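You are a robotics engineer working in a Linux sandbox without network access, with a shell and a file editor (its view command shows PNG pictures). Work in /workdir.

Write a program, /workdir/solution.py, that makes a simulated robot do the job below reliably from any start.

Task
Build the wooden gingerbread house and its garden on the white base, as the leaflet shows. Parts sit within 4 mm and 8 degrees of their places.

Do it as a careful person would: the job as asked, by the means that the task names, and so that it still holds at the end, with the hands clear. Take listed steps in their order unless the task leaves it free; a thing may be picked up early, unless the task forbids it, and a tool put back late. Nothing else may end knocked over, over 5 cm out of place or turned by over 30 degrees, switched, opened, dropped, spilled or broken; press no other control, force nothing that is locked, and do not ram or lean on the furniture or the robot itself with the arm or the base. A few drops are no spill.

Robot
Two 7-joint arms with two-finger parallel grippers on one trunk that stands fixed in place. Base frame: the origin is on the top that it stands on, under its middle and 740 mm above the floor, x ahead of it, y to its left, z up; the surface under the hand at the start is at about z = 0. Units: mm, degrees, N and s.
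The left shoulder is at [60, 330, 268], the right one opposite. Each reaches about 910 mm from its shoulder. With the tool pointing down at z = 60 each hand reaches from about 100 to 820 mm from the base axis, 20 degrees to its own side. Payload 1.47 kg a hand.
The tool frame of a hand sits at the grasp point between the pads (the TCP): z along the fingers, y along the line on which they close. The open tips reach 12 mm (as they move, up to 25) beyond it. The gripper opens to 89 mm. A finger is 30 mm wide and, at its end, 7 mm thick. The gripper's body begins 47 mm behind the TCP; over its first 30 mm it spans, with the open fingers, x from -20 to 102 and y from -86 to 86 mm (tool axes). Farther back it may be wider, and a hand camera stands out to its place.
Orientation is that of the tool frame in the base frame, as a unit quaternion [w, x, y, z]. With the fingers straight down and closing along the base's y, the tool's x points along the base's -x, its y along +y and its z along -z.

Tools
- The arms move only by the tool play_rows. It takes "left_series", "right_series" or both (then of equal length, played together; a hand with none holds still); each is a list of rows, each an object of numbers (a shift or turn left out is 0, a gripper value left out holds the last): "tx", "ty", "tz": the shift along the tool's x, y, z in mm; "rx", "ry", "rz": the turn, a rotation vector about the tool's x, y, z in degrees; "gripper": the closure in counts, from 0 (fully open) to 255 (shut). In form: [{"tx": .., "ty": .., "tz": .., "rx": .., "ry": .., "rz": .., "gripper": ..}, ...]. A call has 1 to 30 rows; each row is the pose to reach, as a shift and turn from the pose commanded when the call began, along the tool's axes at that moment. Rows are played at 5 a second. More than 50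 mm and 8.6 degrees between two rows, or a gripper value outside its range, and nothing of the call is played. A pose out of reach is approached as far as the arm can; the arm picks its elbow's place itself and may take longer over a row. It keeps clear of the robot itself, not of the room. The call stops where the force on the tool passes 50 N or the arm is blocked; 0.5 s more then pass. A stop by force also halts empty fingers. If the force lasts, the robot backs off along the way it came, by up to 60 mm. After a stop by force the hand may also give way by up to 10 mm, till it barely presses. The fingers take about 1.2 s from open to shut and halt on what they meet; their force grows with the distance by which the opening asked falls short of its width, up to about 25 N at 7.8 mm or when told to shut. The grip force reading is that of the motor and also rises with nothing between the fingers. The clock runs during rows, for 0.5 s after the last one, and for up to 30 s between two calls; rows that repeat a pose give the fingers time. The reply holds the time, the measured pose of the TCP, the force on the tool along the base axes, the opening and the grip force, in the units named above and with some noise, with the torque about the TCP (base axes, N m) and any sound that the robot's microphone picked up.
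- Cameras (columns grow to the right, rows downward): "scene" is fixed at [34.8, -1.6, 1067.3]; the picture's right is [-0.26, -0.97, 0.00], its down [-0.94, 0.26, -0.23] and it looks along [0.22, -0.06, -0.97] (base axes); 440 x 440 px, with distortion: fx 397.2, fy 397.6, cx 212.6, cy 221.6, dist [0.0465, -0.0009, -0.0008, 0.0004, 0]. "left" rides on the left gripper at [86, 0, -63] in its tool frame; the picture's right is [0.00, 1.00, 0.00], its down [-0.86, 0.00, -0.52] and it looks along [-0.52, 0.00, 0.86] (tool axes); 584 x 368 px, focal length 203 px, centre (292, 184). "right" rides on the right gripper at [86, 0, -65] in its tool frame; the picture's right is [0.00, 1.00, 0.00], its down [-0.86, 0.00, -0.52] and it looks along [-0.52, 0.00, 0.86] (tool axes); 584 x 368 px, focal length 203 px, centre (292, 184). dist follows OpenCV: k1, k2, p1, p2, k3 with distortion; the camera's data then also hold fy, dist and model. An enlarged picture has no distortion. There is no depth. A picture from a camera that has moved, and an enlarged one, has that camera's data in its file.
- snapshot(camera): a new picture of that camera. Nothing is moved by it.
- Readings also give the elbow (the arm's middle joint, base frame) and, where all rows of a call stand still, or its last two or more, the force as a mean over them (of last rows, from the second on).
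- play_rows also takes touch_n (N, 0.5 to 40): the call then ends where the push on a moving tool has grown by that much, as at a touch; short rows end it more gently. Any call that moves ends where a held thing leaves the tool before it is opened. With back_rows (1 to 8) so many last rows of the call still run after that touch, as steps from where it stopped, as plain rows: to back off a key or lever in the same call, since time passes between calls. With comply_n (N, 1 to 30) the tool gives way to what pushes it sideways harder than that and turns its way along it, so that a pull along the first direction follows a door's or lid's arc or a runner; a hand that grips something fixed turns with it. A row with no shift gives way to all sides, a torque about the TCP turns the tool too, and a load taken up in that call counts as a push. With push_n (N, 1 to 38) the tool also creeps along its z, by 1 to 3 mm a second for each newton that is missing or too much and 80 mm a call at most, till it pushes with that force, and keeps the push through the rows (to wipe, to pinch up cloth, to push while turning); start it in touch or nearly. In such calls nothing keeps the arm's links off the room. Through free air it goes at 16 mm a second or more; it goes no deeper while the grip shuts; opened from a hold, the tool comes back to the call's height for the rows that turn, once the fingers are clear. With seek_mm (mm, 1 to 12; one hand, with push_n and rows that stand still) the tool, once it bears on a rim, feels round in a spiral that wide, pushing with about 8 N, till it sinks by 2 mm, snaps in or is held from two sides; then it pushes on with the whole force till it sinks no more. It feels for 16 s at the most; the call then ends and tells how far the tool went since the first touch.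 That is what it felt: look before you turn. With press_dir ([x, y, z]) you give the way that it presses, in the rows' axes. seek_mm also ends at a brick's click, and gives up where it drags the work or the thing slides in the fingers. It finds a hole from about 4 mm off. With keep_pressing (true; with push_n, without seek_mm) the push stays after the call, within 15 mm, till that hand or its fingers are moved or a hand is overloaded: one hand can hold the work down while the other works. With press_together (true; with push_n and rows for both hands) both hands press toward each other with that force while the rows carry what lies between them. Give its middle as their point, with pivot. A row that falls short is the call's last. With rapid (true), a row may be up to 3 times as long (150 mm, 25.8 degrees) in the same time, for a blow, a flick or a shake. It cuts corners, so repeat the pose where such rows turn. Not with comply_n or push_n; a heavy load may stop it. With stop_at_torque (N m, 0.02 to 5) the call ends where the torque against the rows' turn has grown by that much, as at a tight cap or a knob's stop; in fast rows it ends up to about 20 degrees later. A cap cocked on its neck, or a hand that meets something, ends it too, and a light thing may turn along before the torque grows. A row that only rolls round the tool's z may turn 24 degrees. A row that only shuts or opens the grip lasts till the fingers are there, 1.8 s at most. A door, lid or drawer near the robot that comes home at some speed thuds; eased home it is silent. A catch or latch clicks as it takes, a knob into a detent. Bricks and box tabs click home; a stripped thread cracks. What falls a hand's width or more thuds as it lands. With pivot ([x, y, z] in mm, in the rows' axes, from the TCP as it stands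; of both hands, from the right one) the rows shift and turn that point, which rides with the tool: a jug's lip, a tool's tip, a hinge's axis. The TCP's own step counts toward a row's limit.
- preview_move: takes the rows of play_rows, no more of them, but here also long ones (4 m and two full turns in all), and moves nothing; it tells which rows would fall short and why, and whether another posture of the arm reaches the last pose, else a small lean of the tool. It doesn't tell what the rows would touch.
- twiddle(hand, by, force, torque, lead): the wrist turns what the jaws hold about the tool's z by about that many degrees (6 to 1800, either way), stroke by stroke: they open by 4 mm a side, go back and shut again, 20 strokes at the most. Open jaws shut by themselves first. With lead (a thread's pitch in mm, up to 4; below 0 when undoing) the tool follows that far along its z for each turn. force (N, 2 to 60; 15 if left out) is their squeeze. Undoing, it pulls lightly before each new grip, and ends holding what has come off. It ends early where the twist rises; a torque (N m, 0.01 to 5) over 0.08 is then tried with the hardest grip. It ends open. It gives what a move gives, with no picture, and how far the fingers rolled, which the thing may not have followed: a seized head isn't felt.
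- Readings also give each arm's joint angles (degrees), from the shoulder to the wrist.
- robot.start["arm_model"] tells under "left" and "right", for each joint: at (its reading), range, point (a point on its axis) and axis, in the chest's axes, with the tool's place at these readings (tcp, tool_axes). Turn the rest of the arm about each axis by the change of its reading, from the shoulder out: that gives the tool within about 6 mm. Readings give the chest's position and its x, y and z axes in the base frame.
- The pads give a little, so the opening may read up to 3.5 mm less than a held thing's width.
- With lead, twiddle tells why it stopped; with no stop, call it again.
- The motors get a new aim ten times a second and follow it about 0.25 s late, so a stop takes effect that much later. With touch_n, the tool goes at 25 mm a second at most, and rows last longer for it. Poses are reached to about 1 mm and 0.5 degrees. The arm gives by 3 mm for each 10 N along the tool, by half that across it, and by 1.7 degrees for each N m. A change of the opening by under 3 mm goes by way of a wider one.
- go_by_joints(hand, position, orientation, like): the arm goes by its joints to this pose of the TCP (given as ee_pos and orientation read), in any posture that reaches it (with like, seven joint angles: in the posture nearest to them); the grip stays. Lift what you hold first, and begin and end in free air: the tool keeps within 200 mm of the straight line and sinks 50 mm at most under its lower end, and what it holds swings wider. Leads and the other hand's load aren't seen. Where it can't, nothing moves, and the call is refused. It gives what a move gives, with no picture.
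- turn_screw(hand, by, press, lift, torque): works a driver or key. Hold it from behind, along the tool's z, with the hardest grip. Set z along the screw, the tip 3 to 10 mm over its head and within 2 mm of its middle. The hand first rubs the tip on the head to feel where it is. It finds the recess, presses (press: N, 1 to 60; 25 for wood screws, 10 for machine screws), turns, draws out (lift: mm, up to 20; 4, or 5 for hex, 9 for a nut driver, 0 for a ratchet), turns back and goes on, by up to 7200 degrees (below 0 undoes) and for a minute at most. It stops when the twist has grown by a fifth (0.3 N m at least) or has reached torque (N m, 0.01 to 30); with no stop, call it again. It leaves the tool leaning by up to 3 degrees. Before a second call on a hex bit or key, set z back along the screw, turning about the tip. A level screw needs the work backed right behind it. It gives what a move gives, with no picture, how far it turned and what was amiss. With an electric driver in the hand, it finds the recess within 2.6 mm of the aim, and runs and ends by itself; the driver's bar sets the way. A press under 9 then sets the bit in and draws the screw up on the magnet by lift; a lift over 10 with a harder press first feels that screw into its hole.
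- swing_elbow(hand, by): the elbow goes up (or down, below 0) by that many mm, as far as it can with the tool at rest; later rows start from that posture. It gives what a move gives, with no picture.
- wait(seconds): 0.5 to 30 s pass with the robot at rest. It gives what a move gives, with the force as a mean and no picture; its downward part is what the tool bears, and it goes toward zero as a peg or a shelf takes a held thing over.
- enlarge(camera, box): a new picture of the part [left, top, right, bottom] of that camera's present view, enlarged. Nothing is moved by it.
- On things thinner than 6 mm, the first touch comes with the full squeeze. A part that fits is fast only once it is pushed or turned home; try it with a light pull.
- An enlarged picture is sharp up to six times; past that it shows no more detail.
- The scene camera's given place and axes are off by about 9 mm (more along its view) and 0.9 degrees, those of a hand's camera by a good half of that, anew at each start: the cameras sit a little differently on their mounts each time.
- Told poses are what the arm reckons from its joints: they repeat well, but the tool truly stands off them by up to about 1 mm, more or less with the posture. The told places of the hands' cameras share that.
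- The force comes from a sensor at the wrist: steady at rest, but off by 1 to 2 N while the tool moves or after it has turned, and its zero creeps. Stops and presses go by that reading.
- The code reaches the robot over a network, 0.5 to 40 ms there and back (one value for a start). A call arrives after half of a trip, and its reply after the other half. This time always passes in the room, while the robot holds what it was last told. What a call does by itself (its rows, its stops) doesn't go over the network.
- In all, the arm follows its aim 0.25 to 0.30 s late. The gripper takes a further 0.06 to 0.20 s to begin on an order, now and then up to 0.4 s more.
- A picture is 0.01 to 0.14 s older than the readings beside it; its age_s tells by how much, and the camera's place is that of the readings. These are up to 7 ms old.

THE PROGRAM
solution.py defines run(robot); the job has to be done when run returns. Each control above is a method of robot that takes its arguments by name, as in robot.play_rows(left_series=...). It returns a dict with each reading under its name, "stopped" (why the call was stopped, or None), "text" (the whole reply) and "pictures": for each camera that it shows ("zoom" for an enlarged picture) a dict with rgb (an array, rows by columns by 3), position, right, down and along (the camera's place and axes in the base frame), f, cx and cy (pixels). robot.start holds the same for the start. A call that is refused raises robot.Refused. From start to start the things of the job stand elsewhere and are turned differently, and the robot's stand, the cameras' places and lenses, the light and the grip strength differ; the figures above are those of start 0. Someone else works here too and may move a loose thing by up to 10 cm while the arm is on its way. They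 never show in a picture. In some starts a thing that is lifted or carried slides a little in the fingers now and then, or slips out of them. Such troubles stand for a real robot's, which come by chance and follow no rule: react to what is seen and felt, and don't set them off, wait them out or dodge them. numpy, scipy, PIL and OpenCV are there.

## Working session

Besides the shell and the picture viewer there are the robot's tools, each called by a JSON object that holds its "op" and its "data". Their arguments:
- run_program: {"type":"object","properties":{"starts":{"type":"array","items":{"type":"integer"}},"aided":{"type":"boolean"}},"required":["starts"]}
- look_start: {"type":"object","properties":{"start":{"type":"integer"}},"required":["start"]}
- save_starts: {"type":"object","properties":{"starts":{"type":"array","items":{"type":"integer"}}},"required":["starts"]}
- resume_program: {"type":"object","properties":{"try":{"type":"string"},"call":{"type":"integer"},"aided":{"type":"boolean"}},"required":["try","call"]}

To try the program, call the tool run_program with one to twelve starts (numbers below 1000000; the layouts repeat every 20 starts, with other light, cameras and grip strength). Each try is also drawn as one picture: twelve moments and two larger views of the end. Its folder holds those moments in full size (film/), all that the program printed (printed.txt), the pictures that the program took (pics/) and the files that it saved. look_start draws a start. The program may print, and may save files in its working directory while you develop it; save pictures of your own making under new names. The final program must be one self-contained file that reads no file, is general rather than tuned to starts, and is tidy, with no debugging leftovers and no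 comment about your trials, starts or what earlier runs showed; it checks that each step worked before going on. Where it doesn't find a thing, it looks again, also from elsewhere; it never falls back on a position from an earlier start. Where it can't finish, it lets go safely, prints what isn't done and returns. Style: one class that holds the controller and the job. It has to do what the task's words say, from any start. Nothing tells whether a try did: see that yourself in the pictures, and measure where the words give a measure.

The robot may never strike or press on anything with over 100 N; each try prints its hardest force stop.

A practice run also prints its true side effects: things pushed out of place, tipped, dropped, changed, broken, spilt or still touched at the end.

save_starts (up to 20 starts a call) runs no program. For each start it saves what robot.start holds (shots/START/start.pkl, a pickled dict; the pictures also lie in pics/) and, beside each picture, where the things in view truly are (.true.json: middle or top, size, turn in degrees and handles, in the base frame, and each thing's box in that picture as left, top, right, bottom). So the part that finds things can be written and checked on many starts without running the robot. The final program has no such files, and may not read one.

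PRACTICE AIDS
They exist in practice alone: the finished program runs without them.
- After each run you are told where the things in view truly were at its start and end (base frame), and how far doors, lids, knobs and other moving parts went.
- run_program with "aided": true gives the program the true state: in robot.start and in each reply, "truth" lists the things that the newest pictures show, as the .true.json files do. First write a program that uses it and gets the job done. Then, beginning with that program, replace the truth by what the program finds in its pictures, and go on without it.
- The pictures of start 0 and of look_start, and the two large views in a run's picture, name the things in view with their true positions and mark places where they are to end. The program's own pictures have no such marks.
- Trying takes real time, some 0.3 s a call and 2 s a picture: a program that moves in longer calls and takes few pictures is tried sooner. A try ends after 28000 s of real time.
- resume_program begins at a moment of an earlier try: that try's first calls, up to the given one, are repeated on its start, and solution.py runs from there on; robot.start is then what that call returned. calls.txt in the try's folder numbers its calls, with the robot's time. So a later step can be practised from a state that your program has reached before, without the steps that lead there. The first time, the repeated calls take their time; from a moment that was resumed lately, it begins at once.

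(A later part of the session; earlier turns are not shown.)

```bash
cd /workdir && cat src/50_control.py
```

```text
class GingerbreadBuilder:
    """Drives the two arms and their cameras, and builds the house. A step that fails raises RuntimeError."""

    def __init__(self, robot):
        self.robot = robot
        self.reading, self.tool, self.held = {}, {}, dict.fromkeys(HANDS)
        self.note(robot.start)
        self.aim, self.trail = dict(self.tool), {hand: [] for hand in HANDS}
        self.at_rest = True
        self.limits = np.array(robot.start["arm_model"]["right"]["range"])
        self.mount = {hand: inverse(self.tool[hand]) @ camera_pose(robot.start["pictures"][hand]) for hand in HANDS}
        self.balance = {hand: np.array([.93, 1, 1.08], np.float32) for hand in HANDS}
        self.things, self.base, self.surveyed, self.base_lost = [], None, False, False
        self.left_limit, self.right_limit = 495.0, -450.0
        self.random = np.random.default_rng(0)

    # ------------------------------------------------------------ readings

    def note(self, reply):
        """Takes the readings of a reply, and notices when a part has slipped out. Returns why the call stopped, or None."""
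        self.reading.update(reply)
        for hand in HANDS:
            self.tool[hand] = shift(*reply[hand + "_ee_pos"])
            self.tool[hand][:3, :3] = Rotation.from_quat(np.roll(reply[hand + "_orientation"], -1)).as_matrix()
        for hand, part in self.held.items():
            if part:
                part.pose = self.tool[hand] @ part.in_hand
            if part and self.opening(hand) < 2:
                self.held[hand], self.aim[hand] = None, self.tool[hand]
                self.lose(part)
                raise RuntimeError(f"the {part.kind} slipped out of the fingers")
        if "left the tool" in (reply["stopped"] or ""):
            self.note(self.robot.wait(seconds=1.5))  # empty fingers shut in this time
        return reply["stopped"]

    @staticmethod
    def lose(part):
        part.last_place, part.pose = middle_of(part), None

    def posture(self, hand):
        return np.array(self.reading[hand + "_joint angles"], float)

    def opening(self, hand):
        return float(np.clip(self.reading[hand + "_width"], 0, 89))

    def rest(self):
        if not self.at_rest:
            self.note(self.robot.wait(seconds=.5))
            self.at_rest = True

    def picture(self, hand, points=None, box=None):
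        """A view from a hand's camera, enlarged to show these points or this box of pixels."""
        self.rest()
        whole = self.robot.start["pictures"][hand]
        size = np.array(whole["rgb"].shape[1::-1])
        if points is not None:
            expected = SimpleNamespace(pose=self.tool[hand] @ self.mount[hand], focal=whole["f"], centre=size / 2)
            places = np.clip(project(expected, points)[0], 0, size)
            half = size / 2 * np.clip((np.ptp(places, axis=0) / size).max() + .04, 1 / 6, 1)
            middle = np.clip((places.min(0) + places.max(0)) / 2, half, size - half)
            box = np.r_[middle - half, middle + half].round(2).tolist()
        if box is None:
            return self.view_of(hand, self.robot.snapshot(camera=hand)["pictures"][hand])
        return self.view_of(hand, self.robot.enlarge(camera=hand, box=box)["pictures"]["zoom"])

    def view_of(self, hand, picture):
        boxes = [(self.tool[each], middle, half + .8) for each in HANDS
                 for middle, half in list(zip(*gripper_boxes(self.opening(each))))[:-2 if each == hand else None]]
        balls = [np.c_[arm_at(each, self.posture(each))[1][0], RADII][~ON_TOOL] for each in HANDS]
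        return SimpleNamespace(
            hand=hand, whole=picture["f"] < 1.01 * self.robot.start["pictures"][hand]["f"], tool=self.tool[hand],
            pose=self.tool[hand] @ self.mount[hand], focal=picture["f"], balance=self.balance[hand],
            centre=np.array([picture["cx"], picture["cy"]]) - .5, size=np.array(picture["rgb"].shape[1::-1]),
            image=cv2.GaussianBlur(np.asarray(picture["rgb"], np.float32), (0, 0), .7), balls=np.vstack(balls + [MAST]),
            robot=joined(*[moved(dict(triangles=CUBE["triangles"] * half + middle, facing=CUBE["facing"]), pose)
                           for pose, middle, half in boxes], MAST_FOOT))

    # ------------------------------------------------------------ straight moves

    def play(self, hand, poses, **options):
        """Moves the tool through these poses. Returns why it was stopped, or None."""
        begin, self.at_rest = inverse(self.aim[hand]), False
        rows = [dict(zip(("tx", "ty", "tz", "rx", "ry", "rz"), steps(begin @ pose).tolist())) for pose in poses[:30]]
        stopped = self.note(self.robot.play_rows(**{hand + "_series": rows}, **options))
        self.aim[hand] = poses[len(rows) - 1]
        if stopped or length((self.aim[hand] - self.tool[hand])[:3, 3]) > 10:
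            self.aim[hand] = self.tool[hand]
            stopped = stopped or "the arm fell short"
        return stopped if stopped or len(poses) <= 30 else self.play(hand, poses[30:], **options)

    def move(self, hand, *goals, pace=20.0, **options):
        """Moves in straight lines through some poses, by at most `pace` mm a row."""
        poses = [self.aim[hand]]
        for goal in goals:
            way = steps(inverse(poses[-1]) @ goal)
            count = int(max(length(way[:3]) / pace, length(way[3:]) / 8)) + 1
            poses += [poses[-1] @ nudge(way * (k + 1) / count) for k in range(count)]
        return self.play(hand, poses[1:], **options)

    def grip(self, hand, opening):
        """Sets the fingers to an opening in mm; 0 shuts them with full force."""
        counts = round(float(np.interp(opening, (0, 8, 30, 66.9, 88.7), (255, 231, 170, 64, 0))))
        self.note(self.robot.play_rows(**{hand + "_series": [{"gripper": counts}] * 2}))

    # ------------------------------------------------------------ postures and long moves

    def known(self, *without):
        """The things whose place is known."""
        return [thing for thing in self.things if thing.pose is not None and not any(thing is each for each in without)]

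    def obstacles(self, *without):
        """A tree of points on the foot of the robot's mast and on the known things."""
        clouds = [carry(thing.pose, CLOUDS[thing.kind]) for thing in self.known(*without)]
        return cKDTree(np.vstack([MAST_FOOT["edge"], MAST_FOOT["skin"], *clouds]))

    def room_gap(self, hand, balls):
        """For rows of an arm's balls, the least gap to the wall on the left, the household things on the right (a slope
        covers them), the robot's trunk and the arm itself."""
        return np.min([self.left_limit - (balls[..., 1] + RADII).max(1),
                       ((balls - (0, self.right_limit, 0)) @ unit((0, .8, 1)) - RADII)[:, 8:].min(1),
                       gap_between(balls * MIRROR[hand], RADII, TRUNK[:, :3], TRUNK[:, 3]),
                       gap_between(balls[:, -12:], RADII[-12:], balls[:, :7], RADII[:7]) + 10], 0)

    def rate_postures(self, hand, pose, tree):
        """The postures that reach a pose safely, and how awkward each is."""
        postures = postures_for(hand, pose)
        slack = np.minimum(postures - self.limits[:, 0], self.limits[:, 1] - postures).min(1, initial=99)
        chosen = (slack > 2) & (abs(postures[:, [0, 2, 4]]) < [150, 105, 125]).all(1) & (postures[:, 3] > 36)
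        if not chosen.any():
            return postures[chosen], slack[chosen]
        postures, balls = postures[chosen], arm_at(hand, postures[chosen])[1]
        wrist = tree.query(balls[:, -12:-6], distance_upper_bound=100)[0] - RADII[-12:-6]
        gap = np.minimum(self.room_gap(hand, balls), wrist.min(1))
        strain = np.c_[12 - slack[chosen], 45 - gap, -55 - postures[:, 1], 75 - postures[:, 3], postures[:, 3] - 150,
                       np.minimum(22 - postures[:, 5], 30)]
        cost = abs(postures) @ [0, 0, .3, 0, .2, 0, .05] + np.maximum(strain, 0) @ [3, 2, 1, 1.5, 1.5, 2]
        return postures[gap > 12], cost[gap > 12]

    def choose_posture(self, hand, poses, tree):
        """The cost and the posture at the first of some poses, from which straight moves reach the others."""
        postures, cost = self.rate_postures(hand, poses[0], tree)
        for pose in poses[1:]:
            later, later_cost = self.rate_postures(hand, pose, tree) if len(postures) else (postures, cost)
            change = length((postures[:, None] - later) * [.6, 1, .6, 1, 1, 1, 1])
            cost = cost + np.where(change < 60, later_cost + 2 * np.maximum(change - 25, 0), np.inf).min(1, initial=np.inf)
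        change = abs(postures - self.posture(hand))
        cost = cost + .08 * change.max(1, initial=0) + .04 * change.sum(1)
        return (cost.min(), postures[cost.argmin()]) if np.isfinite(cost).any() else (np.inf, None)

    def way_is_free(self, hand, start, end, tree):
        """Whether the way by the joints keeps clear of everything. Near its ends it need be no clearer than they are."""
        poses, balls = arm_at(hand, np.linspace(start, end, int(abs(end - start).max() / 2.5) + 8))
        track, part = poses[:, :3, 3], self.held[hand]
        swerve = length(track - np.linspace(track[0], track[-1], len(track))).max()
        if swerve > 160 or track[:, 2].min() < track[[0, -1], 2].min() - 35:
            return False
        cloud = np.vstack([gripper_cloud(self.opening(hand)), *([carry(part.in_hand, CLOUDS[part.kind])] if part else [])])
        points, links = thinned(cloud, 13) @ poses[:, :3, :3].transpose(0, 2, 1) + track[:, None], balls[:, 8:-6]
        gaps = [(np.minimum(points[..., 2].min(1), (links[..., 2] - RADII[8:-6]).min(1)), 85), (self.room_gap(hand, balls), 18),
                (gap_between(balls, RADII, arm_at(OTHER[hand], self.posture(OTHER[hand]))[1], RADII), 25),
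                ((tree.query(links, distance_upper_bound=90)[0] - RADII[8:-6]).min(1), 30)]
        if any(gap.min() < min(wanted, gap[0] - 3, max(gap[-1] - 3, 0)) for gap, wanted in gaps):
            return False
        wanted = np.min([tree.query(each, distance_upper_bound=35)[0].min() - 3 + .15 * length((points - each)[..., :2])
                         for each in points[[0, -1]]], 0, initial=32)
        return all((tree.query(each, distance_upper_bound=32)[0] >= gap).all() for each, gap in zip(points, wanted))

    def stops_between(self, hand, start, end, tree):
        """Postures that may serve on the way: some at random, the latest ones, and some that keep the tool level or raise it."""
        middle = np.array([(start[0] + start[2] + end[0] + end[2]) / 2, -8, 0, 105, 0, 83, (start[6] + end[6]) / 2])
        stops = list(np.clip(middle + self.random.normal(size=(24, 7)) * (30, 15, 15, 15, 20, 30, 50), *(.95 * self.limits.T)))
        stops += self.trail[hand][-6:]
        postures = np.linspace(start, end, 5)
        poses = arm_at(hand, postures)[0]
        for posture, pose, height in zip(postures, poses, np.linspace(*poses[[0, -1], 2, 3], 5)):
            for rise in (0, 50, 110, 180):
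                options, cost = self.rate_postures(hand, shift(z=height + rise - pose[2, 3]) @ pose, tree)
                stops += [options[np.argmin(cost + length(options - posture))]] if len(options) else []
        return [stop for stop in stops if self.is_clear(hand, stop, tree)]

    def is_clear(self, hand, posture, tree):
        balls = arm_at(hand, posture)[1]
        return min(self.room_gap(hand, balls)[0], (tree.query(balls[0, 8:])[0] - RADII[8:]).min()) > 18

    def find_way(self, hand, end, refused=()):
        """The shortest free chain of postures that leads to this one, or None. A load is carried low."""
        start, tree = self.posture(hand), self.obstacles(self.held[hand])
        stops = np.array([start, end, *self.stops_between(hand, start, end, tree)])
        ways, reached = [(0, [0])], set()
        while ways:
            cost, way = heapq.heappop(ways)
            leg = stops[way[-2:]]
            if way[-1] in reached or way[1:] and (any(abs(leg - each).max() < 12 for each in refused)
                                                  or not self.way_is_free(hand, *leg, tree)):
                continue
            if way[-1] == 1:
                return list(stops[way[1:]])
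            reached.add(way[-1])
            heights = arm_at(hand, (stops + leg[-1]) / 2)[0][:, 2, 3] if self.held[hand] else 0
            for index, effort in enumerate(25 + length(stops - leg[-1]) * (1 + (heights / 300) ** 2)):
                heapq.heappush(ways, (cost + effort, way + [index]))
        return None

    def follow(self, hand, way):
        """Goes through a chain of postures. Returns the leg that the robot refused, if any, in a list."""
        for posture in way:
            pose, self.at_rest = arm_at(hand, posture)[0][0], False
            try:
                stopped = self.note(self.robot.go_by_joints(
                    hand=hand, position=pose[:3, 3].tolist(), like=posture.tolist(),
                    orientation=np.roll(Rotation.from_matrix(pose[:3, :3]).as_quat(), 1).tolist()))
            except self.robot.Refused:
                LOG("NOTE refused", hand, self.posture(hand), posture, self.posture(OTHER[hand]))  #dev
                return [np.array([self.posture(hand), posture])]
            self.aim[hand] = self.tool[hand] if stopped else pose
            if stopped:
                raise RuntimeError(stopped)
            self.trail[hand].append(posture)
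        return []

    def make_room(self, hand, postures, wanted):
        """Swings the other arm aside if it is idle and too near these postures of this one."""
        other, balls, tree = OTHER[hand], arm_at(hand, postures)[1], self.obstacles()

        def gap_to(posture):
            return min(gap_between(balls, RADII, arm_at(other, posture)[1], RADII).min(), wanted + 40)

        present = gap_to(self.posture(other))
        if present > wanted or self.held[other]:
            return
        spots = [np.array([swing, shoulder, 0, elbow, 0, nod, self.posture(other)[6]])
                 for shoulder, elbow, nod in ((-15, 118, 77), (-35, 118, 25), (-55, 125, 40)) for swing in range(10, -61, -10)]
        for spot in sorted(spots, key=lambda each: -gap_to(each)):
            way = gap_to(spot) > present + 5 and self.is_clear(other, spot, tree) and self.find_way(other, spot)
            if way and not self.follow(other, way):
                return

    def travel(self, hand, posture):
        refused = []
        for wanted in (40, 90, 160, 160):
            self.make_room(hand, np.linspace(self.posture(hand), posture, 9)[1:], wanted)
            way = self.find_way(hand, posture, refused)
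            leg = self.follow(hand, way) if way else []
            if way and not leg:
                return
            refused += leg
            if not way and wanted > 40 and self.tool[hand][2, 3] < 230:
                self.move(hand, shift(z=60) @ self.aim[hand], pace=5, touch_n=6)
        raise RuntimeError(f"there is no free way for the {hand} arm")

    def go(self, hand, *poses):
        """Goes by the joints to the first pose, in a posture from which straight moves reach the others."""
        posture = self.choose_posture(hand, poses, self.obstacles(self.held[hand]))[1]
        if posture is None:
            raise RuntimeError(f"the {hand} arm doesn't reach there")
        self.travel(hand, posture)
```

```bash
cd /workdir && cat src/60_find.py src/70_plan.py
```

```text
    # ------------------------------------------------------------ finding things

    def scenery(self, *without):
        return [moved(SHAPES[thing.kind], thing.pose) for thing in self.known(*without)]

    def discover(self, kind, views, shape=None):
        """Fits for the unknown things of this kind that rest in a usual way in the views, the best first."""
        shape, others = shape or LOOKS[kind], self.scenery()
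        floors = () if kind in FURNITURE else ("rack", "tray") if kind == "ridge" else ("rack", "tray", "base")
        solid_things = [thing for thing in self.known() if thing.kind not in floors]
        taken = [carry(thing.pose, CLOUDS[thing.kind]) for thing in solid_things]
        seeds = [(score, pose @ rest, view) for view in views if view.whole for rest in RESTS[kind]
                 for score, pose in search(view, moved(shape, rest), taken, (-120, -60) if kind == "leaflet" else (0, 360))]
        fits = []
        for _, pose, view in sorted(seeds, key=lambda seed: -seed[0])[:4 if kind in FURNITURE else 24]:
            about = shift(*carry(pose, shape["edge"].mean(0)))
            if kind in FURNITURE:
                fits.append(fit_shape(shape, pose, [view], others, (6, 6, 4, .4, .4, 3), about))
            else:
                ray = unit(view.pose[:3, 3] - about[:3, 3])
                about = about @ spin(np.degrees(np.cross((0, 0, 1), ray)))
                fits.append(fit_shape(shape, shift(*4 * ray) @ pose, views, others, (3, 3, 12, 8, 8, 8), about))
        found = []
        for fit in sorted(fits, key=score_of, reverse=True):
            fit.kind = kind
            if all(overlap(fit, each) < .3 for each in found + solid_things):
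                found.append(fit)
        return found

    def fit_anyhow(self, kind, views, middle, reach):
        """The best fit for an unknown part that lies in any way within reach of a point."""
        parts, others, fits = [thing for thing in self.known() if thing.kind not in FURNITURE], self.scenery(), []
        showing = [view for view in views if view.whole or in_sight(view, middle + CORNERS * reach, []).mean() > .4]
        for pose in tumble(kind, showing, [carry(part.pose, HULLS[part.kind]) for part in parts], middle, reach):
            for spread, starts in (((4, 4, 6, 6, 6, 6), 60), ((2, 2, 2, 3, 3, 3), 24)):
                fit = fit_shape(SHAPES[kind], pose, views, others, spread, shift(*carry(pose, MIDDLES[kind])), starts)
                fit.kind, pose = kind, fit.pose
            fit.score *= all(overlap(fit, part) < .5 for part in parts if part.kind == kind or part.kind in PLATES)
            fits.append(fit)
        SHOW("anyhow", views, kind, max(fits, key=score_of))  #dev
        return max(fits, key=score_of)

    def add(self, kind, pose):
        self.things.append(SimpleNamespace(kind=kind, pose=pose, last_place=None, in_hand=None, goal=None, tried=[], least_score=SURE))
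        return self.things[-1]

    def look_down(self, hand, x, y, z, yaw=None):
        """Brings the hand over a place, with its camera ahead or turned by `yaw` from outward. Returns whether it got there."""
        outward = np.degrees(np.arctan2(y - SHOULDER[1] * MIRROR[hand][1], x - SHOULDER[0]))
        pose, tree = shift(x, y, z) @ turn("z", 0 if yaw is None else outward + yaw) @ DOWN, self.obstacles()
        cost, posture = self.choose_posture(hand, [pose], tree)
        if cost > 200 or not self.is_clear(hand, posture, tree):
            return False
        self.travel(hand, posture)
        return True

    def overview(self, x, y, height=360, hands=None):
        """Views of the table from as nearly over a place as a hand gets: a whole picture and its middle in four enlarged ones."""
        for share, hand in itertools.product((0, .2, .4, .6), hands or handiest(x, y)):
            if self.look_down(hand, x + share * (360 - x), y * (1 - share / 2), height):
                return [self.picture(hand)] + [self.picture(hand, box=[left, top, left + 260, top + 164])
                                               for left in (32, 292) for top in (0, 150)]
        return []

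    def close_view(self, hand, thing, margin=1.2):
        self.rest()
        return self.picture(hand, carry(thing.pose, MIDDLES[thing.kind] + (HULLS[thing.kind] - MIDDLES[thing.kind]) * margin))

    def look_round(self, thing, *others):
        """Close views of a thing with some room round it, and of others, from two sides above it."""
        (x, y, z), points = middle_of(thing), self.obstacles().data
        height = points[length(points[:, :2] - (x, y)) < 120, 2].max(initial=z + 50) + 70
        room = (carry(thing.pose, HULLS[thing.kind])[:, None] + 18 * CORNERS).reshape(-1, 3)
        for share, hand in itertools.product((0, .3, .6), handiest(x, y)):
            views = []
            for yaw in (-50, 50, 130, -130):
                if self.look_down(hand, x + share * (360 - x), y * (1 - share / 2), height + 100 * share, yaw):
                    views += [self.close_view(hand, each, 1.1) for each in others] + [self.picture(hand, room)]
                if len(views) > len(others) + 1:
                    return views
        raise RuntimeError(f"the {thing.kind} can't be looked at")

    def calibrate(self, hand):
        """Finds how the camera sits on the hand, from views of the base, which lies flat on the table."""
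        sightings, middle = [], self.base.pose[:3, 3]
        places = [middle + share * ((380, -200, 0) * MIRROR[hand] - middle) for share in (0, .2, .4)]
        for yaw in (-135, -45, 45, 135):
            if not any(self.look_down(hand, *place[:2], 240, yaw) for place in places):
                continue
            view = self.close_view(hand, self.base, 1.1)
            fit = fit_shape(SHAPES["base"], self.base.pose, [view], [], (9, 9, 6, .6, .6, 1.5), self.base.pose)
            fit = fit_shape(SHAPES["base"], fit.pose, [view], [], (2, 2, 3, .6, .6, .5), fit.pose)
            SHOW("cal", [view], "base", fit)  #dev
            if fit.score > .5:
                weight = np.linalg.inv(np.linalg.cholesky(fit.doubt + np.diag([.1, .1, .1, .04, .04, .04]) ** 2))
                sightings.append((view.pose, inverse(view.pose) @ fit.pose, weight))

        def base_pose(guess):
            return flat(self.base.pose) @ nudge(guess[6:])

        def misses(guess):
            return np.concatenate([weight @ steps(inverse(base_pose(guess)) @ told @ nudge(guess[:6]) @ seen)
                                   for told, seen, weight in sightings] + [guess / (4, 4, 6, .4, .4, .4, 99, 99, .7, .15, .15, 99)])

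        solution = least_squares(misses, np.zeros(12))
        LOG("cal", hand, len(sightings), solution.x, abs(solution.fun).max())  #dev
        if len(sightings) < 2 or abs(solution.fun).max() > 6:
            raise RuntimeError("the views of the base don't agree")
        self.mount[hand], self.base.pose = self.mount[hand] @ nudge(solution.x[:6]), base_pose(solution.x)

    def find_furniture(self, kind, views):
        """Finds one of the large things in these views, or else in new ones."""
        for views in itertools.chain([views], (self.overview(*place) for place in LOOKOUTS)):
            fits = self.discover(kind, views)
            LOG(kind, [round(fit.score, 2) for fit in fits])  #dev
            if fits and fits[0].score > .2:
                return self.add(kind, flat(fits[0].pose))
        raise RuntimeError(f"the {kind} can't be found")

    def survey(self):
        """Finds what stands on the table, and calibrates both cameras on the way."""
        self.things, views = [], {}
        for hand, sides in (("right", (-110, -400)), ("left", (40, 330))):
            self.grip(hand, 89)
            views[hand] = [view for y in sides for view in self.overview(400, y, hands=[hand])]
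            self.balance[hand][:] = white_balance(views[hand][0].image)
        middle = views["right"][:5] + views["left"][:5]
        self.base = self.find_furniture("base", middle)
        self.find_furniture("leaflet", middle)
        for hand in HANDS:
            self.calibrate(hand)
            for view in views[hand]:
                view.pose = view.tool @ self.mount[hand]
        KEEP("survey", views["right"] + views["left"])  #dev
        rack = self.find_furniture("rack", views["left"])
        self.left_limit, self.right_limit = max(self.left_limit, rack.pose[1, 3] + 250), rack.pose[1, 3] - 850
        for kind, pose in RACK:
            self.add(kind, rack.pose @ pose)
        self.find_tray(views["right"])
        loose = views["right"] + views["left"][:5]
        for kind in ("roof panel", "ridge", "candy post", "chimney"):
            fits = [fit for fit in self.discover(kind, loose) if fit.score > .15]
            LOG(kind, [round(fit.score, 2) for fit in fits[:4]])  #dev
            for fit in (fits + [None] * 2)[:sum(each == kind for each, _ in STEPS)]:
                if fit and len(RESTS[kind]) > 1:  # a small part may lie otherwise than it first seemed
                    fit = max(fit, self.fit_anyhow(kind, loose, middle_of(fit), (20, 20, 25)), key=score_of)
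                part = self.add(kind, fit and fit.pose)
                if fit and fit.score < .44:
                    self.lose(part)
        self.surveyed = True
        for part in self.things:
            if part.pose is None:
                self.find(part)

    def find_tray(self, views):
        """Finds the board that the roof's parts came on. It only matters as an obstacle."""
        seeds = palest_boards(views[0], [carry(thing.pose, CLOUDS[thing.kind]) for thing in self.known()])
        fit = max((fit_shape(SHAPES["tray"], pose, views, self.scenery(), (8, 8, 1, .2, .2, 2), pose) for pose in seeds), key=score_of)
        LOG("tray", fit.score)  #dev
        if fit.score > .25:
            self.add("tray", flat(fit.pose))

    def find_base(self):
        """Finds the base again, with all that is built on it."""
        built = [(thing, inverse(self.base.pose) @ thing.pose) for thing in self.built()]
        shape, everything = joined(*[moved(LOOKS[thing.kind], pose) for thing, pose in built]), self.things
        for place in [self.base.pose[:2, 3] + (60, 0)] + LOOKOUTS[:6]:
            views = self.overview(*place)
            self.things = self.known(*self.built())
            fits, self.things = self.discover("base", views, shape), everything
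            LOG("NOTE base", [fit.score for fit in fits])  #dev
            if fits and fits[0].score > .35:
                for thing, pose in built:
                    thing.pose = flat(fits[0].pose) @ pose
                self.base_lost = False
                return
        raise RuntimeError("the base can't be found")

    def traces_of(self, part):
        """Fits that may be a lost part: first from round the place where it was last seen, then from all over the table."""
        for x, y, z in [part.last_place] * (part.last_place is not None) + [(*place, 0) for place in LOOKOUTS]:
            views, top = self.overview(max(x + 20, 240), y, 310), max(z, 80)
            if views:
                yield self.fit_anyhow(part.kind, views, np.array([x, y, top / 2]), (150, 150, top / 2))
                yield from self.discover(part.kind, views)[:1]

    def find(self, part):
        """Looks for a lost part, and makes sure of it from close by. A doubtful fit is taken only if no better one turns up."""
        fits = []
        for index, trace in enumerate(self.traces_of(part)):
            if trace.score > .3 and all(length(middle_of(trace) - middle_of(fit)) > 15 for fit in fits):
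                views = self.look_round(trace)
                fits += [self.fit_anyhow(part.kind, views, middle_of(trace), (25, 25, 40)), self.refit(trace, views, [6] * 6, 100)]
                LOG("NOTE find", part.kind, trace.score, fits[-2].score, fits[-1].score, middle_of(fits[-2]), fits[-2].pose[2, :3])  #dev
            best = max(fits, key=score_of, default=None)
            if best and best.score > max(.65 - .04 * index, .42):
                part.pose, part.least_score, part.tried = best.pose, min(SURE, .7 * best.score), []
                return
        raise RuntimeError(f"a {part.kind} can't be found")

    # ------------------------------------------------------------ planning

    def station(self, hand, hold, site):
        """The best way to reach a hold on a part at a site, in any of its poses that look the same; or None."""
        options = []
        for index, twin in enumerate(SYMMETRIES[site.kind]):
            tool, key = site.pose @ twin @ hold.pose, (hand, index, hold.pose[:3, :3].tobytes())
            if tool[2, 2] > -.35 or site.costs.get(key) == np.inf or gripper_gap(tool, hold.width, site.near) < 1.2:
                continue
            gaps = {opening: min(gripper_gap(tool @ shift(z=-back), opening, site.near) for back in (0, 35))
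                    for opening in ([min(hold.width + 7, hold.openings[0])] if site.placing else hold.openings)}
            opening = max(gaps, key=lambda each: round(min(gaps[each], 4)) if gaps[each] > 1.2 else 0)
            if gaps[opening] < 1.2:
                continue
            if site.placing:
                hover = site.pose @ shift(z=WAYS[site.kind] + HOVER) @ twin @ hold.pose
                poses = [shift(z=30) @ hover @ shift(z=-30), tool, tool @ shift(z=-55)]
            else:
                poses = [tool @ shift(z=-STAND_OFF), tool, shift(z=LIFT) @ tool]
            if key not in site.costs:
                site.costs[key] = self.choose_posture(hand, poses, site.tree)[0] + 60 * sum(
                    hand == each and angle_between(tool, pose) < 20 for each, pose in site.tried)
            cost = (site.costs[key] / 3 + 10 * max(5 - gaps[opening], 0) + max(hold.width + 20 - opening, 0)
                    + 60 * (1 + tool[2, 2]) + hold.cost / 2)
            options.append(SimpleNamespace(cost=cost, hand=hand, hold=hold, pose=site.pose @ twin, poses=poses, opening=opening))
        return min((option for option in options if option.cost < np.inf), key=cost_of, default=None)

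    def site(self, part, pose, placing):
        tree = self.obstacles(part)
        if part.kind == "candy post":
            pose = pose @ turn("z", np.degrees(np.arctan2(pose[2, 1], pose[2, 0])))
        return SimpleNamespace(kind=part.kind, pose=pose, placing=placing, tried=part.tried, tree=tree, costs={},
                               near=tree.data[length(tree.data - pose[:3, 3]) < 260])

    def stations(self, site, firm):
        """The ways to pick or place a part at a site: all with firm holds, or the best for each direction of the tool."""
        found = []
        for options, hand in itertools.product(holds_of(site.kind, firm), HANDS):
            found += itertools.islice(filter(None, (self.station(hand, hold, site) for hold in options)), None if firm else 1)
        return found

    def meeting(self, site, giver, given, taken):
        """Where a part can go from one hand's hold to a hold of the other hand; or None."""
        twin = next((twin for twin in SYMMETRIES[site.kind] if leave_room(given, taken, twin)), None)
        if twin is None:
            return None
        taker, one, other = OTHER[giver], given.pose, twin @ taken.pose
        across = unit(one[:3, 2] - other[:3, 2]) * MIRROR[giver][1]
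        ahead = unit(np.cross(one[:3, 2] + other[:3, 2] - .01 * one[:3, 0], across))
        level = np.eye(4)
        level[:3, :3] = ahead, across, np.cross(ahead, across)
        for z, pitch, y, x in itertools.product((150, 220, 300), (0, -30, 30, -60), (0, -120, 120), (380, 270)):
            pose = shift(x, y, z) @ turn("y", pitch) @ level @ shift(*-MIDDLES[site.kind])
            if site.tree.query(carry(pose, HULLS[site.kind]))[0].min() < 70:
                continue
            giver_poses, poses = [pose @ one, pose @ one @ shift(z=-110)], [pose @ other @ shift(z=-130), pose @ other]
            (giver_cost, giving), (cost, taking) = (self.choose_posture(*each, site.tree)
                                                    for each in ((giver, giver_poses), (taker, poses)))
            if (max(giver_cost, cost) < 200 and self.is_clear(giver, giving, site.tree) and self.is_clear(taker, taking, site.tree)
                    and gap_between(arm_at(giver, giving)[1], RADII, arm_at(taker, taking)[1], RADII)[0] > 20):
                return SimpleNamespace(hand=taker, hold=taken, pose=pose @ twin, poses=poses, opening=taken.openings[-1],
                                       giver_poses=giver_poses)
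        return None

    def plan(self, part, goal):
        """The easiest way to take a part to a goal, or None. Holds that failed on it come last.

        The stations are the pick, any meetings of the hands, and the placing.
        """
        self.right_limit = min(self.right_limit, part.pose[1, 3] - 70)
        source = self.site(part, unsunk(part, self.obstacles(part).data), placing=False)
        target, direct = self.site(part, goal, placing=True), None
        for options, hand in itertools.product(holds_of(part.kind, True), HANDS):
            for hold in options:
                place = not (direct and hold.cost > direct.cost - 40) and self.station(hand, hold, target)
                pick = place and self.station(hand, hold, source)
                if pick and not (direct and direct.cost < pick.cost + place.cost):
                    direct = SimpleNamespace(cost=pick.cost + place.cost, part=part, stations=[pick, place])
        if direct and direct.cost < 400:
            return direct
        places = sorted(self.stations(target, firm=True), key=cost_of)
        picks = sorted(self.stations(source, firm=True) + self.stations(source, firm=False), key=cost_of) if places else []
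        pairs = sorted(itertools.product(picks, places), key=lambda pair: pair[0].cost + pair[1].cost)
        for pick, place in pairs:
            meeting = pick.hand != place.hand and self.meeting(target, pick.hand, pick.hold, place.hold)
            if meeting:
                return SimpleNamespace(cost=400 + pick.cost, part=part, stations=[pick, meeting, place])
        for pick, (between, *_) in itertools.product(picks[:8], holds_of(part.kind, False)):
            there = self.meeting(target, pick.hand, pick.hold, between)
            for place in [place for place in places if there and place.hand == pick.hand][:10]:
                back = self.meeting(target, there.hand, between, place.hold)
                if back:
                    return SimpleNamespace(cost=800 + pick.cost, part=part, stations=[pick, there, back, place])
        return direct
```

```bash
cd /workdir && cat src/80_job.py src/90_run.py
```

```text
    # ------------------------------------------------------------ measuring

    def refit(self, thing, views, spread, starts=24, pose=None, about=None):
        """Fits a thing anew in these views, from its known pose or a given one."""
        pose = thing.pose if pose is None else pose
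        about = pose @ shift(*MIDDLES[thing.kind]) if about is None else about
        fit = fit_shape(SHAPES[thing.kind], pose, views, self.scenery(thing), spread, about, starts)
        SHOW("held" if any(thing is each for each in self.held.values()) else "look", views, thing.kind, fit, (), pose, about)  #dev
        fit.kind = thing.kind
        return fit

    def put(self, part, pose):
        """Takes note of a part's pose, also within the hand that holds it."""
        part.pose = pose
        for hand in HANDS:
            if self.held[hand] is part:
                part.in_hand = inverse(self.tool[hand]) @ pose

    def measure_hold(self, hand, views=()):
        """Measures how the held part sits in the fingers: as it was gripped, as it was last seen, or slid. Returns the views."""
        part = self.held[hand]
        views, tool = [self.close_view(hand, part, 1.3), *views], self.tool[hand]
        falling = tool @ shift(z=12) @ turn("y", np.degrees(np.arctan2(-tool[2, 0], -tool[2, 2])))
        guesses = [(tool @ part.as_gripped, (.5, .5, .4, .4, .6, .4), 24, 0), (tool @ part.as_gripped, (5, .7, 6, .5, 6, .5), 200, .08),
                   (shift(*3 * falling[:3, 2]) @ part.pose, (.7, .5, 6, .4, 1.5, .4), 100, .03)]
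        fits = [(self.refit(part, views, spread, starts, pose, falling), doubt) for pose, spread, starts, doubt in guesses]
        self.put(part, max(fits, key=lambda each: each[0].score - each[1])[0].pose)
        LOG("hold", steps(part.in_hand @ inverse(part.as_gripped)))  #dev
        return views

    def built(self):
        return [self.base] + [thing for thing in self.things if thing.goal is not None]

    def find_site(self, anchors, views):
        """Measures where the base and what is built on it stand, by these of their things."""
        shape = joined(*[moved(SHAPES[thing.kind], inverse(self.base.pose) @ thing.pose) for thing in anchors])
        about = shift(*np.mean([thing.pose[:3, 3] for thing in anchors], 0) - self.base.pose[:3, 3]) @ self.base.pose
        fit = fit_shape(shape, self.base.pose, views, self.scenery(*anchors), (2.5, 2.5, 1.5, .3, .3, .8), about)
        SHOW("site", views, shape, fit, self.scenery(*anchors), self.base.pose, about)  #dev
        if fit.score < .4:
            self.base_lost = True
            raise RuntimeError("the base isn't where it was")
        change = fit.pose @ inverse(self.base.pose)
        for thing in self.built():
            thing.pose = change @ thing.pose

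    def check(self, part, views):
        """Makes sure that a part sits at its goal: in these views, or if they leave doubt, from two sides, or by a search."""
        for spread, starts in (((1, 1, 4, 2, 2, 2), 40), ((4, 4, 6, 6, 6, 6), 150)):
            views = views or self.look_round(part, self.base)
            self.find_site([thing for thing in self.built() if thing is not part], views)
            fit, views = self.refit(part, views, spread, starts), None
            LOG("placed", part.kind, steps(inverse(part.pose) @ fit.pose))  #dev
            if fit.score > SURE and (misfit(part.kind, fit.pose, part.pose) < (3, 5)).all():
                return
            LOG("NOTE doubt", part.kind, fit.score, misfit(part.kind, fit.pose, part.pose))  #dev
        pose, goal, part.goal = part.pose, part.goal, None
        self.lose(part)
        self.find(part)
        if (misfit(part.kind, part.pose, pose) > TOLERANCE).any():
            raise RuntimeError(f"the {part.kind} doesn't sit right")
        part.pose, part.goal = pose, goal

    # ------------------------------------------------------------ picking

    def sight(self, part, station):
        """Brings the open hand close to its hold, and measures the part on the way, from two sides if there is room."""
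        hand, tree, views = station.hand, self.obstacles(), []
        self.grip(hand, station.opening + 30)
        self.put(part, nearest_twin(part.kind, part.pose, station.pose))
        posture = self.choose_posture(hand, station.poses, self.obstacles(part))[1]
        for rolled in sorted((posture + np.eye(7)[6] * roll for roll in (-75, 75)), key=lambda each: length(each - self.posture(hand))):
            if abs(rolled[6]) < 170 and self.way_is_free(hand, posture, rolled, tree):
                self.travel(hand, rolled)
                views.append(self.close_view(hand, part, 1.3))
                break
        self.travel(hand, posture)
        for spread, starts in (((5, 5, 4, 3, 3, 3), 100), ((1, 1, 1, 1, 1, 1), 24)):
            views.append(self.close_view(hand, part))
            fit = self.refit(part, views, spread, starts)
            if min(fit.score, fit.latest + .1) < part.least_score:
                if not self.held[OTHER[hand]]:
                    self.lose(part)
                raise RuntimeError(f"the {part.kind} isn't where it was")
            self.put(part, fit.pose)
            self.move(hand, part.pose @ station.hold.pose @ shift(z=-38))

    def pick(self, part, station):
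        """Takes a part between the fingers, from where it lies or from the other hand."""
        hand = station.hand
        self.sight(part, station)
        self.grip(hand, station.opening)
        tool = part.pose @ station.hold.pose
        if self.move(hand, tool @ shift(z=-32), tool, pace=3, touch_n=5):
            raise RuntimeError(f"the hand met something on its way to the {part.kind}")
        self.grip(hand, 0)
        self.rest()
        LOG("grasp", steps(inverse(self.aim[hand]) @ self.tool[hand]), STATE(self, hand))  #dev
        if abs(self.opening(hand) - station.hold.width) > 3.6:
            self.grip(hand, station.opening)
            raise RuntimeError(f"the fingers didn't get hold of the {part.kind}")
        part.in_hand = part.as_gripped = inverse(self.tool[hand]) @ part.pose
        self.held = {hand: part, OTHER[hand]: None}

    def lift(self, hand, goal):
        """Lifts a part just gripped: along its own axis out of a slot or a bad seat at its goal, else straight up."""
        part = self.held[hand]
        seated = (misfit(part.kind, part.pose, goal) < (WAYS[part.kind] + 5, 15)).all()
        way = goal[:3, 2] if seated else part.pose[:3, 2] if part.pose[2, 2] > .97 else np.array([0, 0, 1])
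        for distance, pace in ((16, 4), (max(LIFT, seated * WAYS[part.kind] + 20) - 16, 15)):
            if self.move(hand, shift(*way * distance) @ self.aim[hand], pace=pace):
                raise RuntimeError(f"the {part.kind} is stuck")
        self.measure_hold(hand)

    def hand_over(self, part, giving, meeting):
        self.go(giving.hand, *meeting.giver_poses)
        self.measure_hold(giving.hand)
        self.pick(part, meeting)
        self.grip(giving.hand, giving.hold.openings[-1])
        self.move(giving.hand, self.aim[giving.hand] @ shift(z=-110), pace=12)
        self.measure_hold(meeting.hand)

    # ------------------------------------------------------------ placing

    def lower(self, hand, goal):
        """Lowers the held part toward its goal for as long as it sinks. Returns where it stops, seen from the goal."""
        part = self.held[hand]
        way, place = WAYS[part.kind], (inverse(goal) @ part.pose)[:3, 3]
        while True:
            heights = [place[2]]
            while heights[-1] > -8:
                heights.append(heights[-1] - (3 if 6 < heights[-1] < way - 5 else 1))
            self.play(hand, [shift(*goal[:3, 2] * (height - place[2])) @ self.aim[hand] for height in heights[1:]], touch_n=5.5)
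            place = (inverse(goal) @ part.pose)[:3, 3]
            LOG("lower", steps(inverse(goal) @ part.pose), STATE(self, hand))  #dev
            if not 1.5 < place[2] < min(heights[0] - 1, way - 1):
                return place

    def looks_home(self, hand, goal):
        """Whether a part that sinks no further is home all the same, because it sits lower in the fingers than thought."""
        part = self.held[hand]
        views = [self.close_view(hand, part, 1.3)]
        home, short = (self.refit(part, views, (.4, .4, 1, .6, .6, .6), pose=pose) for pose in (goal, part.pose))
        return home.score > max(short.score - .02, .35) and misfit(part.kind, home.pose, goal)[0] < 1.5

    def seat(self, hand, goal, stride, pecks):
        """Feels for the part's seat round about a goal. Returns whether the part is home."""
        part = self.held[hand]
        way, deepest, tried = WAYS[part.kind], np.array([0, 0, np.inf]), []
        for _ in range(pecks):
            spots = [spot for spot in deepest[:2] + stride * PECKS if all(length(spot - each) > .6 * stride for each in tried)]
            if not spots:
                break
            tried.append(spots[0])
            self.move(hand, goal @ shift(*spots[0], way + 4) @ inverse(part.in_hand), pace=4)
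            place = self.lower(hand, goal)
            if place[2] < 2.2 or place[2] < min(way - 2, 14) and self.looks_home(hand, goal):
                return True
            deepest = place if place[2] < deepest[2] - .7 else deepest
            self.move(hand, shift(*goal[:3, 2] * max(way + 3 - place[2], 3)) @ self.tool[hand], pace=4)
            if place[2] > way + 2.5:
                break
        return False

    def line_up(self, hand):
        """Measures the held part and its site in the same pictures."""
        part = self.held[hand]
        self.rest()
        foot, eye = carry(part.pose, HULLS[part.kind][HULLS[part.kind][:, 2] < 2]), (self.tool[hand] @ self.mount[hand])[:3, 3]
        close = self.picture(hand, foot[length(foot - eye).argmin()] - HOVER / 2 * part.pose[:3, 2] + 14 * CORNERS)
        views = self.measure_hold(hand, [close]) + [self.close_view(hand, self.base, 1)]
        self.find_site([self.base] if WAYS[part.kind] == 12 else
                       [thing for thing in self.built() if thing.kind == "ridge" or part.kind != "chimney"], views)

    def place(self, part, station, goal):
        hand = station.hand
        self.go(hand, *station.poses)
        twin = inverse(self.base.pose) @ nearest_twin(part.kind, self.base.pose @ goal, station.pose)
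        for stride, pecks in ((1.3, 5), (1.3, 11), (2, 11), (1.6, 11)):
            self.move(hand, self.base.pose @ twin @ shift(z=WAYS[part.kind] + HOVER) @ inverse(part.in_hand), pace=15)
            self.line_up(hand)
            SAVE(self, "hover")  #dev
            if self.seat(hand, self.base.pose @ twin, stride, pecks):
                break
        else:
            self.move(hand, station.poses[0])
            raise RuntimeError(f"the {part.kind} doesn't go in")
        part.pose, part.goal, self.held[hand] = self.base.pose @ twin, goal, None
        self.grip(hand, station.opening)
        self.move(hand, self.aim[hand] @ shift(z=-55), pace=10)
        self.grip(hand, 60)
        self.check(part, [self.close_view(hand, self.base, 1), self.close_view(hand, part)])

    def set_down(self, hand):
        """Puts the held part on a free spot of the table, or failing that on whatever is below it."""
        part, width = self.held[hand], self.opening(hand)
        hold = SimpleNamespace(cost=0, pose=inverse(part.in_hand), width=width, openings=[min(width + 9, 89)])
        spots = np.mgrid[160:440:40, self.right_limit + 150:self.left_limit - 100:40, 0:1].reshape(3, -1).T
        room = np.minimum(self.obstacles(part).query(spots + (0, 0, 10))[0], length(HULLS[part.kind] - MIDDLES[part.kind]).max() + 25)
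        poses = itertools.product(spots[np.argsort(length(spots - part.pose[:3, 3]) / 50 - room)[:8]],
                                  [resting(part.kind, 0), RESTS[part.kind][-1]], range(0, 360, 45))
        stations = (self.station(hand, hold, self.site(part, shift(*spot) @ turn("z", yaw) @ rest, placing=False))
                    for spot, rest, yaw in poses)
        station = next(filter(None, stations), None)
        if station:
            self.go(hand, *station.poses[::-1])
        drop = carry(part.pose, HULLS[part.kind])[:, 2].min() + 6
        self.move(hand, shift(z=-drop) @ self.aim[hand], pace=3, touch_n=3)
        self.held[hand] = None
        self.grip(hand, hold.openings[0])

    def free_hands(self):
        """Lets go of what is held, and backs the hands away from what they are near."""
        for hand in sorted(HANDS, key=lambda each: bool(self.held[each])):
            if self.held[hand]:
                self.set_down(hand)
            if not self.is_clear(hand, self.posture(hand), self.obstacles()):
                self.move(hand, self.aim[hand] @ shift(z=-130 if self.held[OTHER[hand]] else -STAND_OFF), pace=10)

    # ------------------------------------------------------------ the job

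    def steps_left(self):
        return [(kind, goal) for kind, goal in STEPS if not any(thing.goal is goal for thing in self.things)]

    def do_step(self, kind, goal):
        SAVE(self, "step")  #dev
        parts = [thing for thing in self.things if thing.kind == kind and thing.goal is None]
        for part in parts:
            if part.pose is None:
                self.find(part)
        plans = filter(None, (self.plan(part, self.base.pose @ goal) for part in parts))
        plan = min(plans, key=lambda each: (each.part.last_place is None, each.cost), default=None)  # a fallen part may lie on its twin
        if not plan:
            for part in parts:
                self.lose(part)
            raise RuntimeError(f"the {kind} can't be taken as it lies")
        part, (*takings, placing) = plan.part, plan.stations
        LOG("=====", kind, "-".join(each.hand for each in takings), plan.cost, steps(takings[0].hold.pose))  #dev
        part.tried += [(each.hand, each.poses[1]) for each in (takings[0], placing)]
        self.pick(part, takings[0])
        self.lift(takings[0].hand, self.base.pose @ goal)
        for giving, meeting in zip(takings, takings[1:]):
            self.hand_over(part, giving, meeting)
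        self.place(part, placing, goal)

    def inspect(self):
        """Checks once more the parts that the later steps may have disturbed."""
        views = self.look_round(self.base)
        for part in self.built():
            if part.kind in ("roof panel", "ridge", "chimney", "tree top", "candy post", "figure"):
                self.check(part, views)

    def build(self):
        """Works through the steps. After a failure it goes on from whatever state things are in, a few times for each step."""
        failures = []
        while not failures or failures.count(failures[-1]) < ATTEMPTS:
            try:
                if self.base_lost:
                    self.find_base()
                self.free_hands()
                if not self.surveyed:
                    self.survey()
                for kind, goal in self.steps_left():
                    self.do_step(kind, goal)
                self.inspect()
                break
            except (RuntimeError, self.robot.Refused) as trouble:
                LOG("FAIL", trouble); SAVE(self, "fail")  #dev
                print(f"Trouble: {trouble}")
                failures.append(len(self.steps_left()))
        self.retire()
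        left = [kind for kind, _ in self.steps_left()]
        print("Not done: " + ", ".join(left) if left else "The house and its garden are built.")

    def retire(self):
        """Ends with both hands empty and well above the table."""
        try:
            self.free_hands()
            for hand in HANDS:
                self.look_down(hand, 340, -280 * MIRROR[hand][1], 330)
        except (RuntimeError, self.robot.Refused) as trouble:
            print(f"The hands couldn't be withdrawn: {trouble}")


def run(robot):
    GingerbreadBuilder(robot).build()
```

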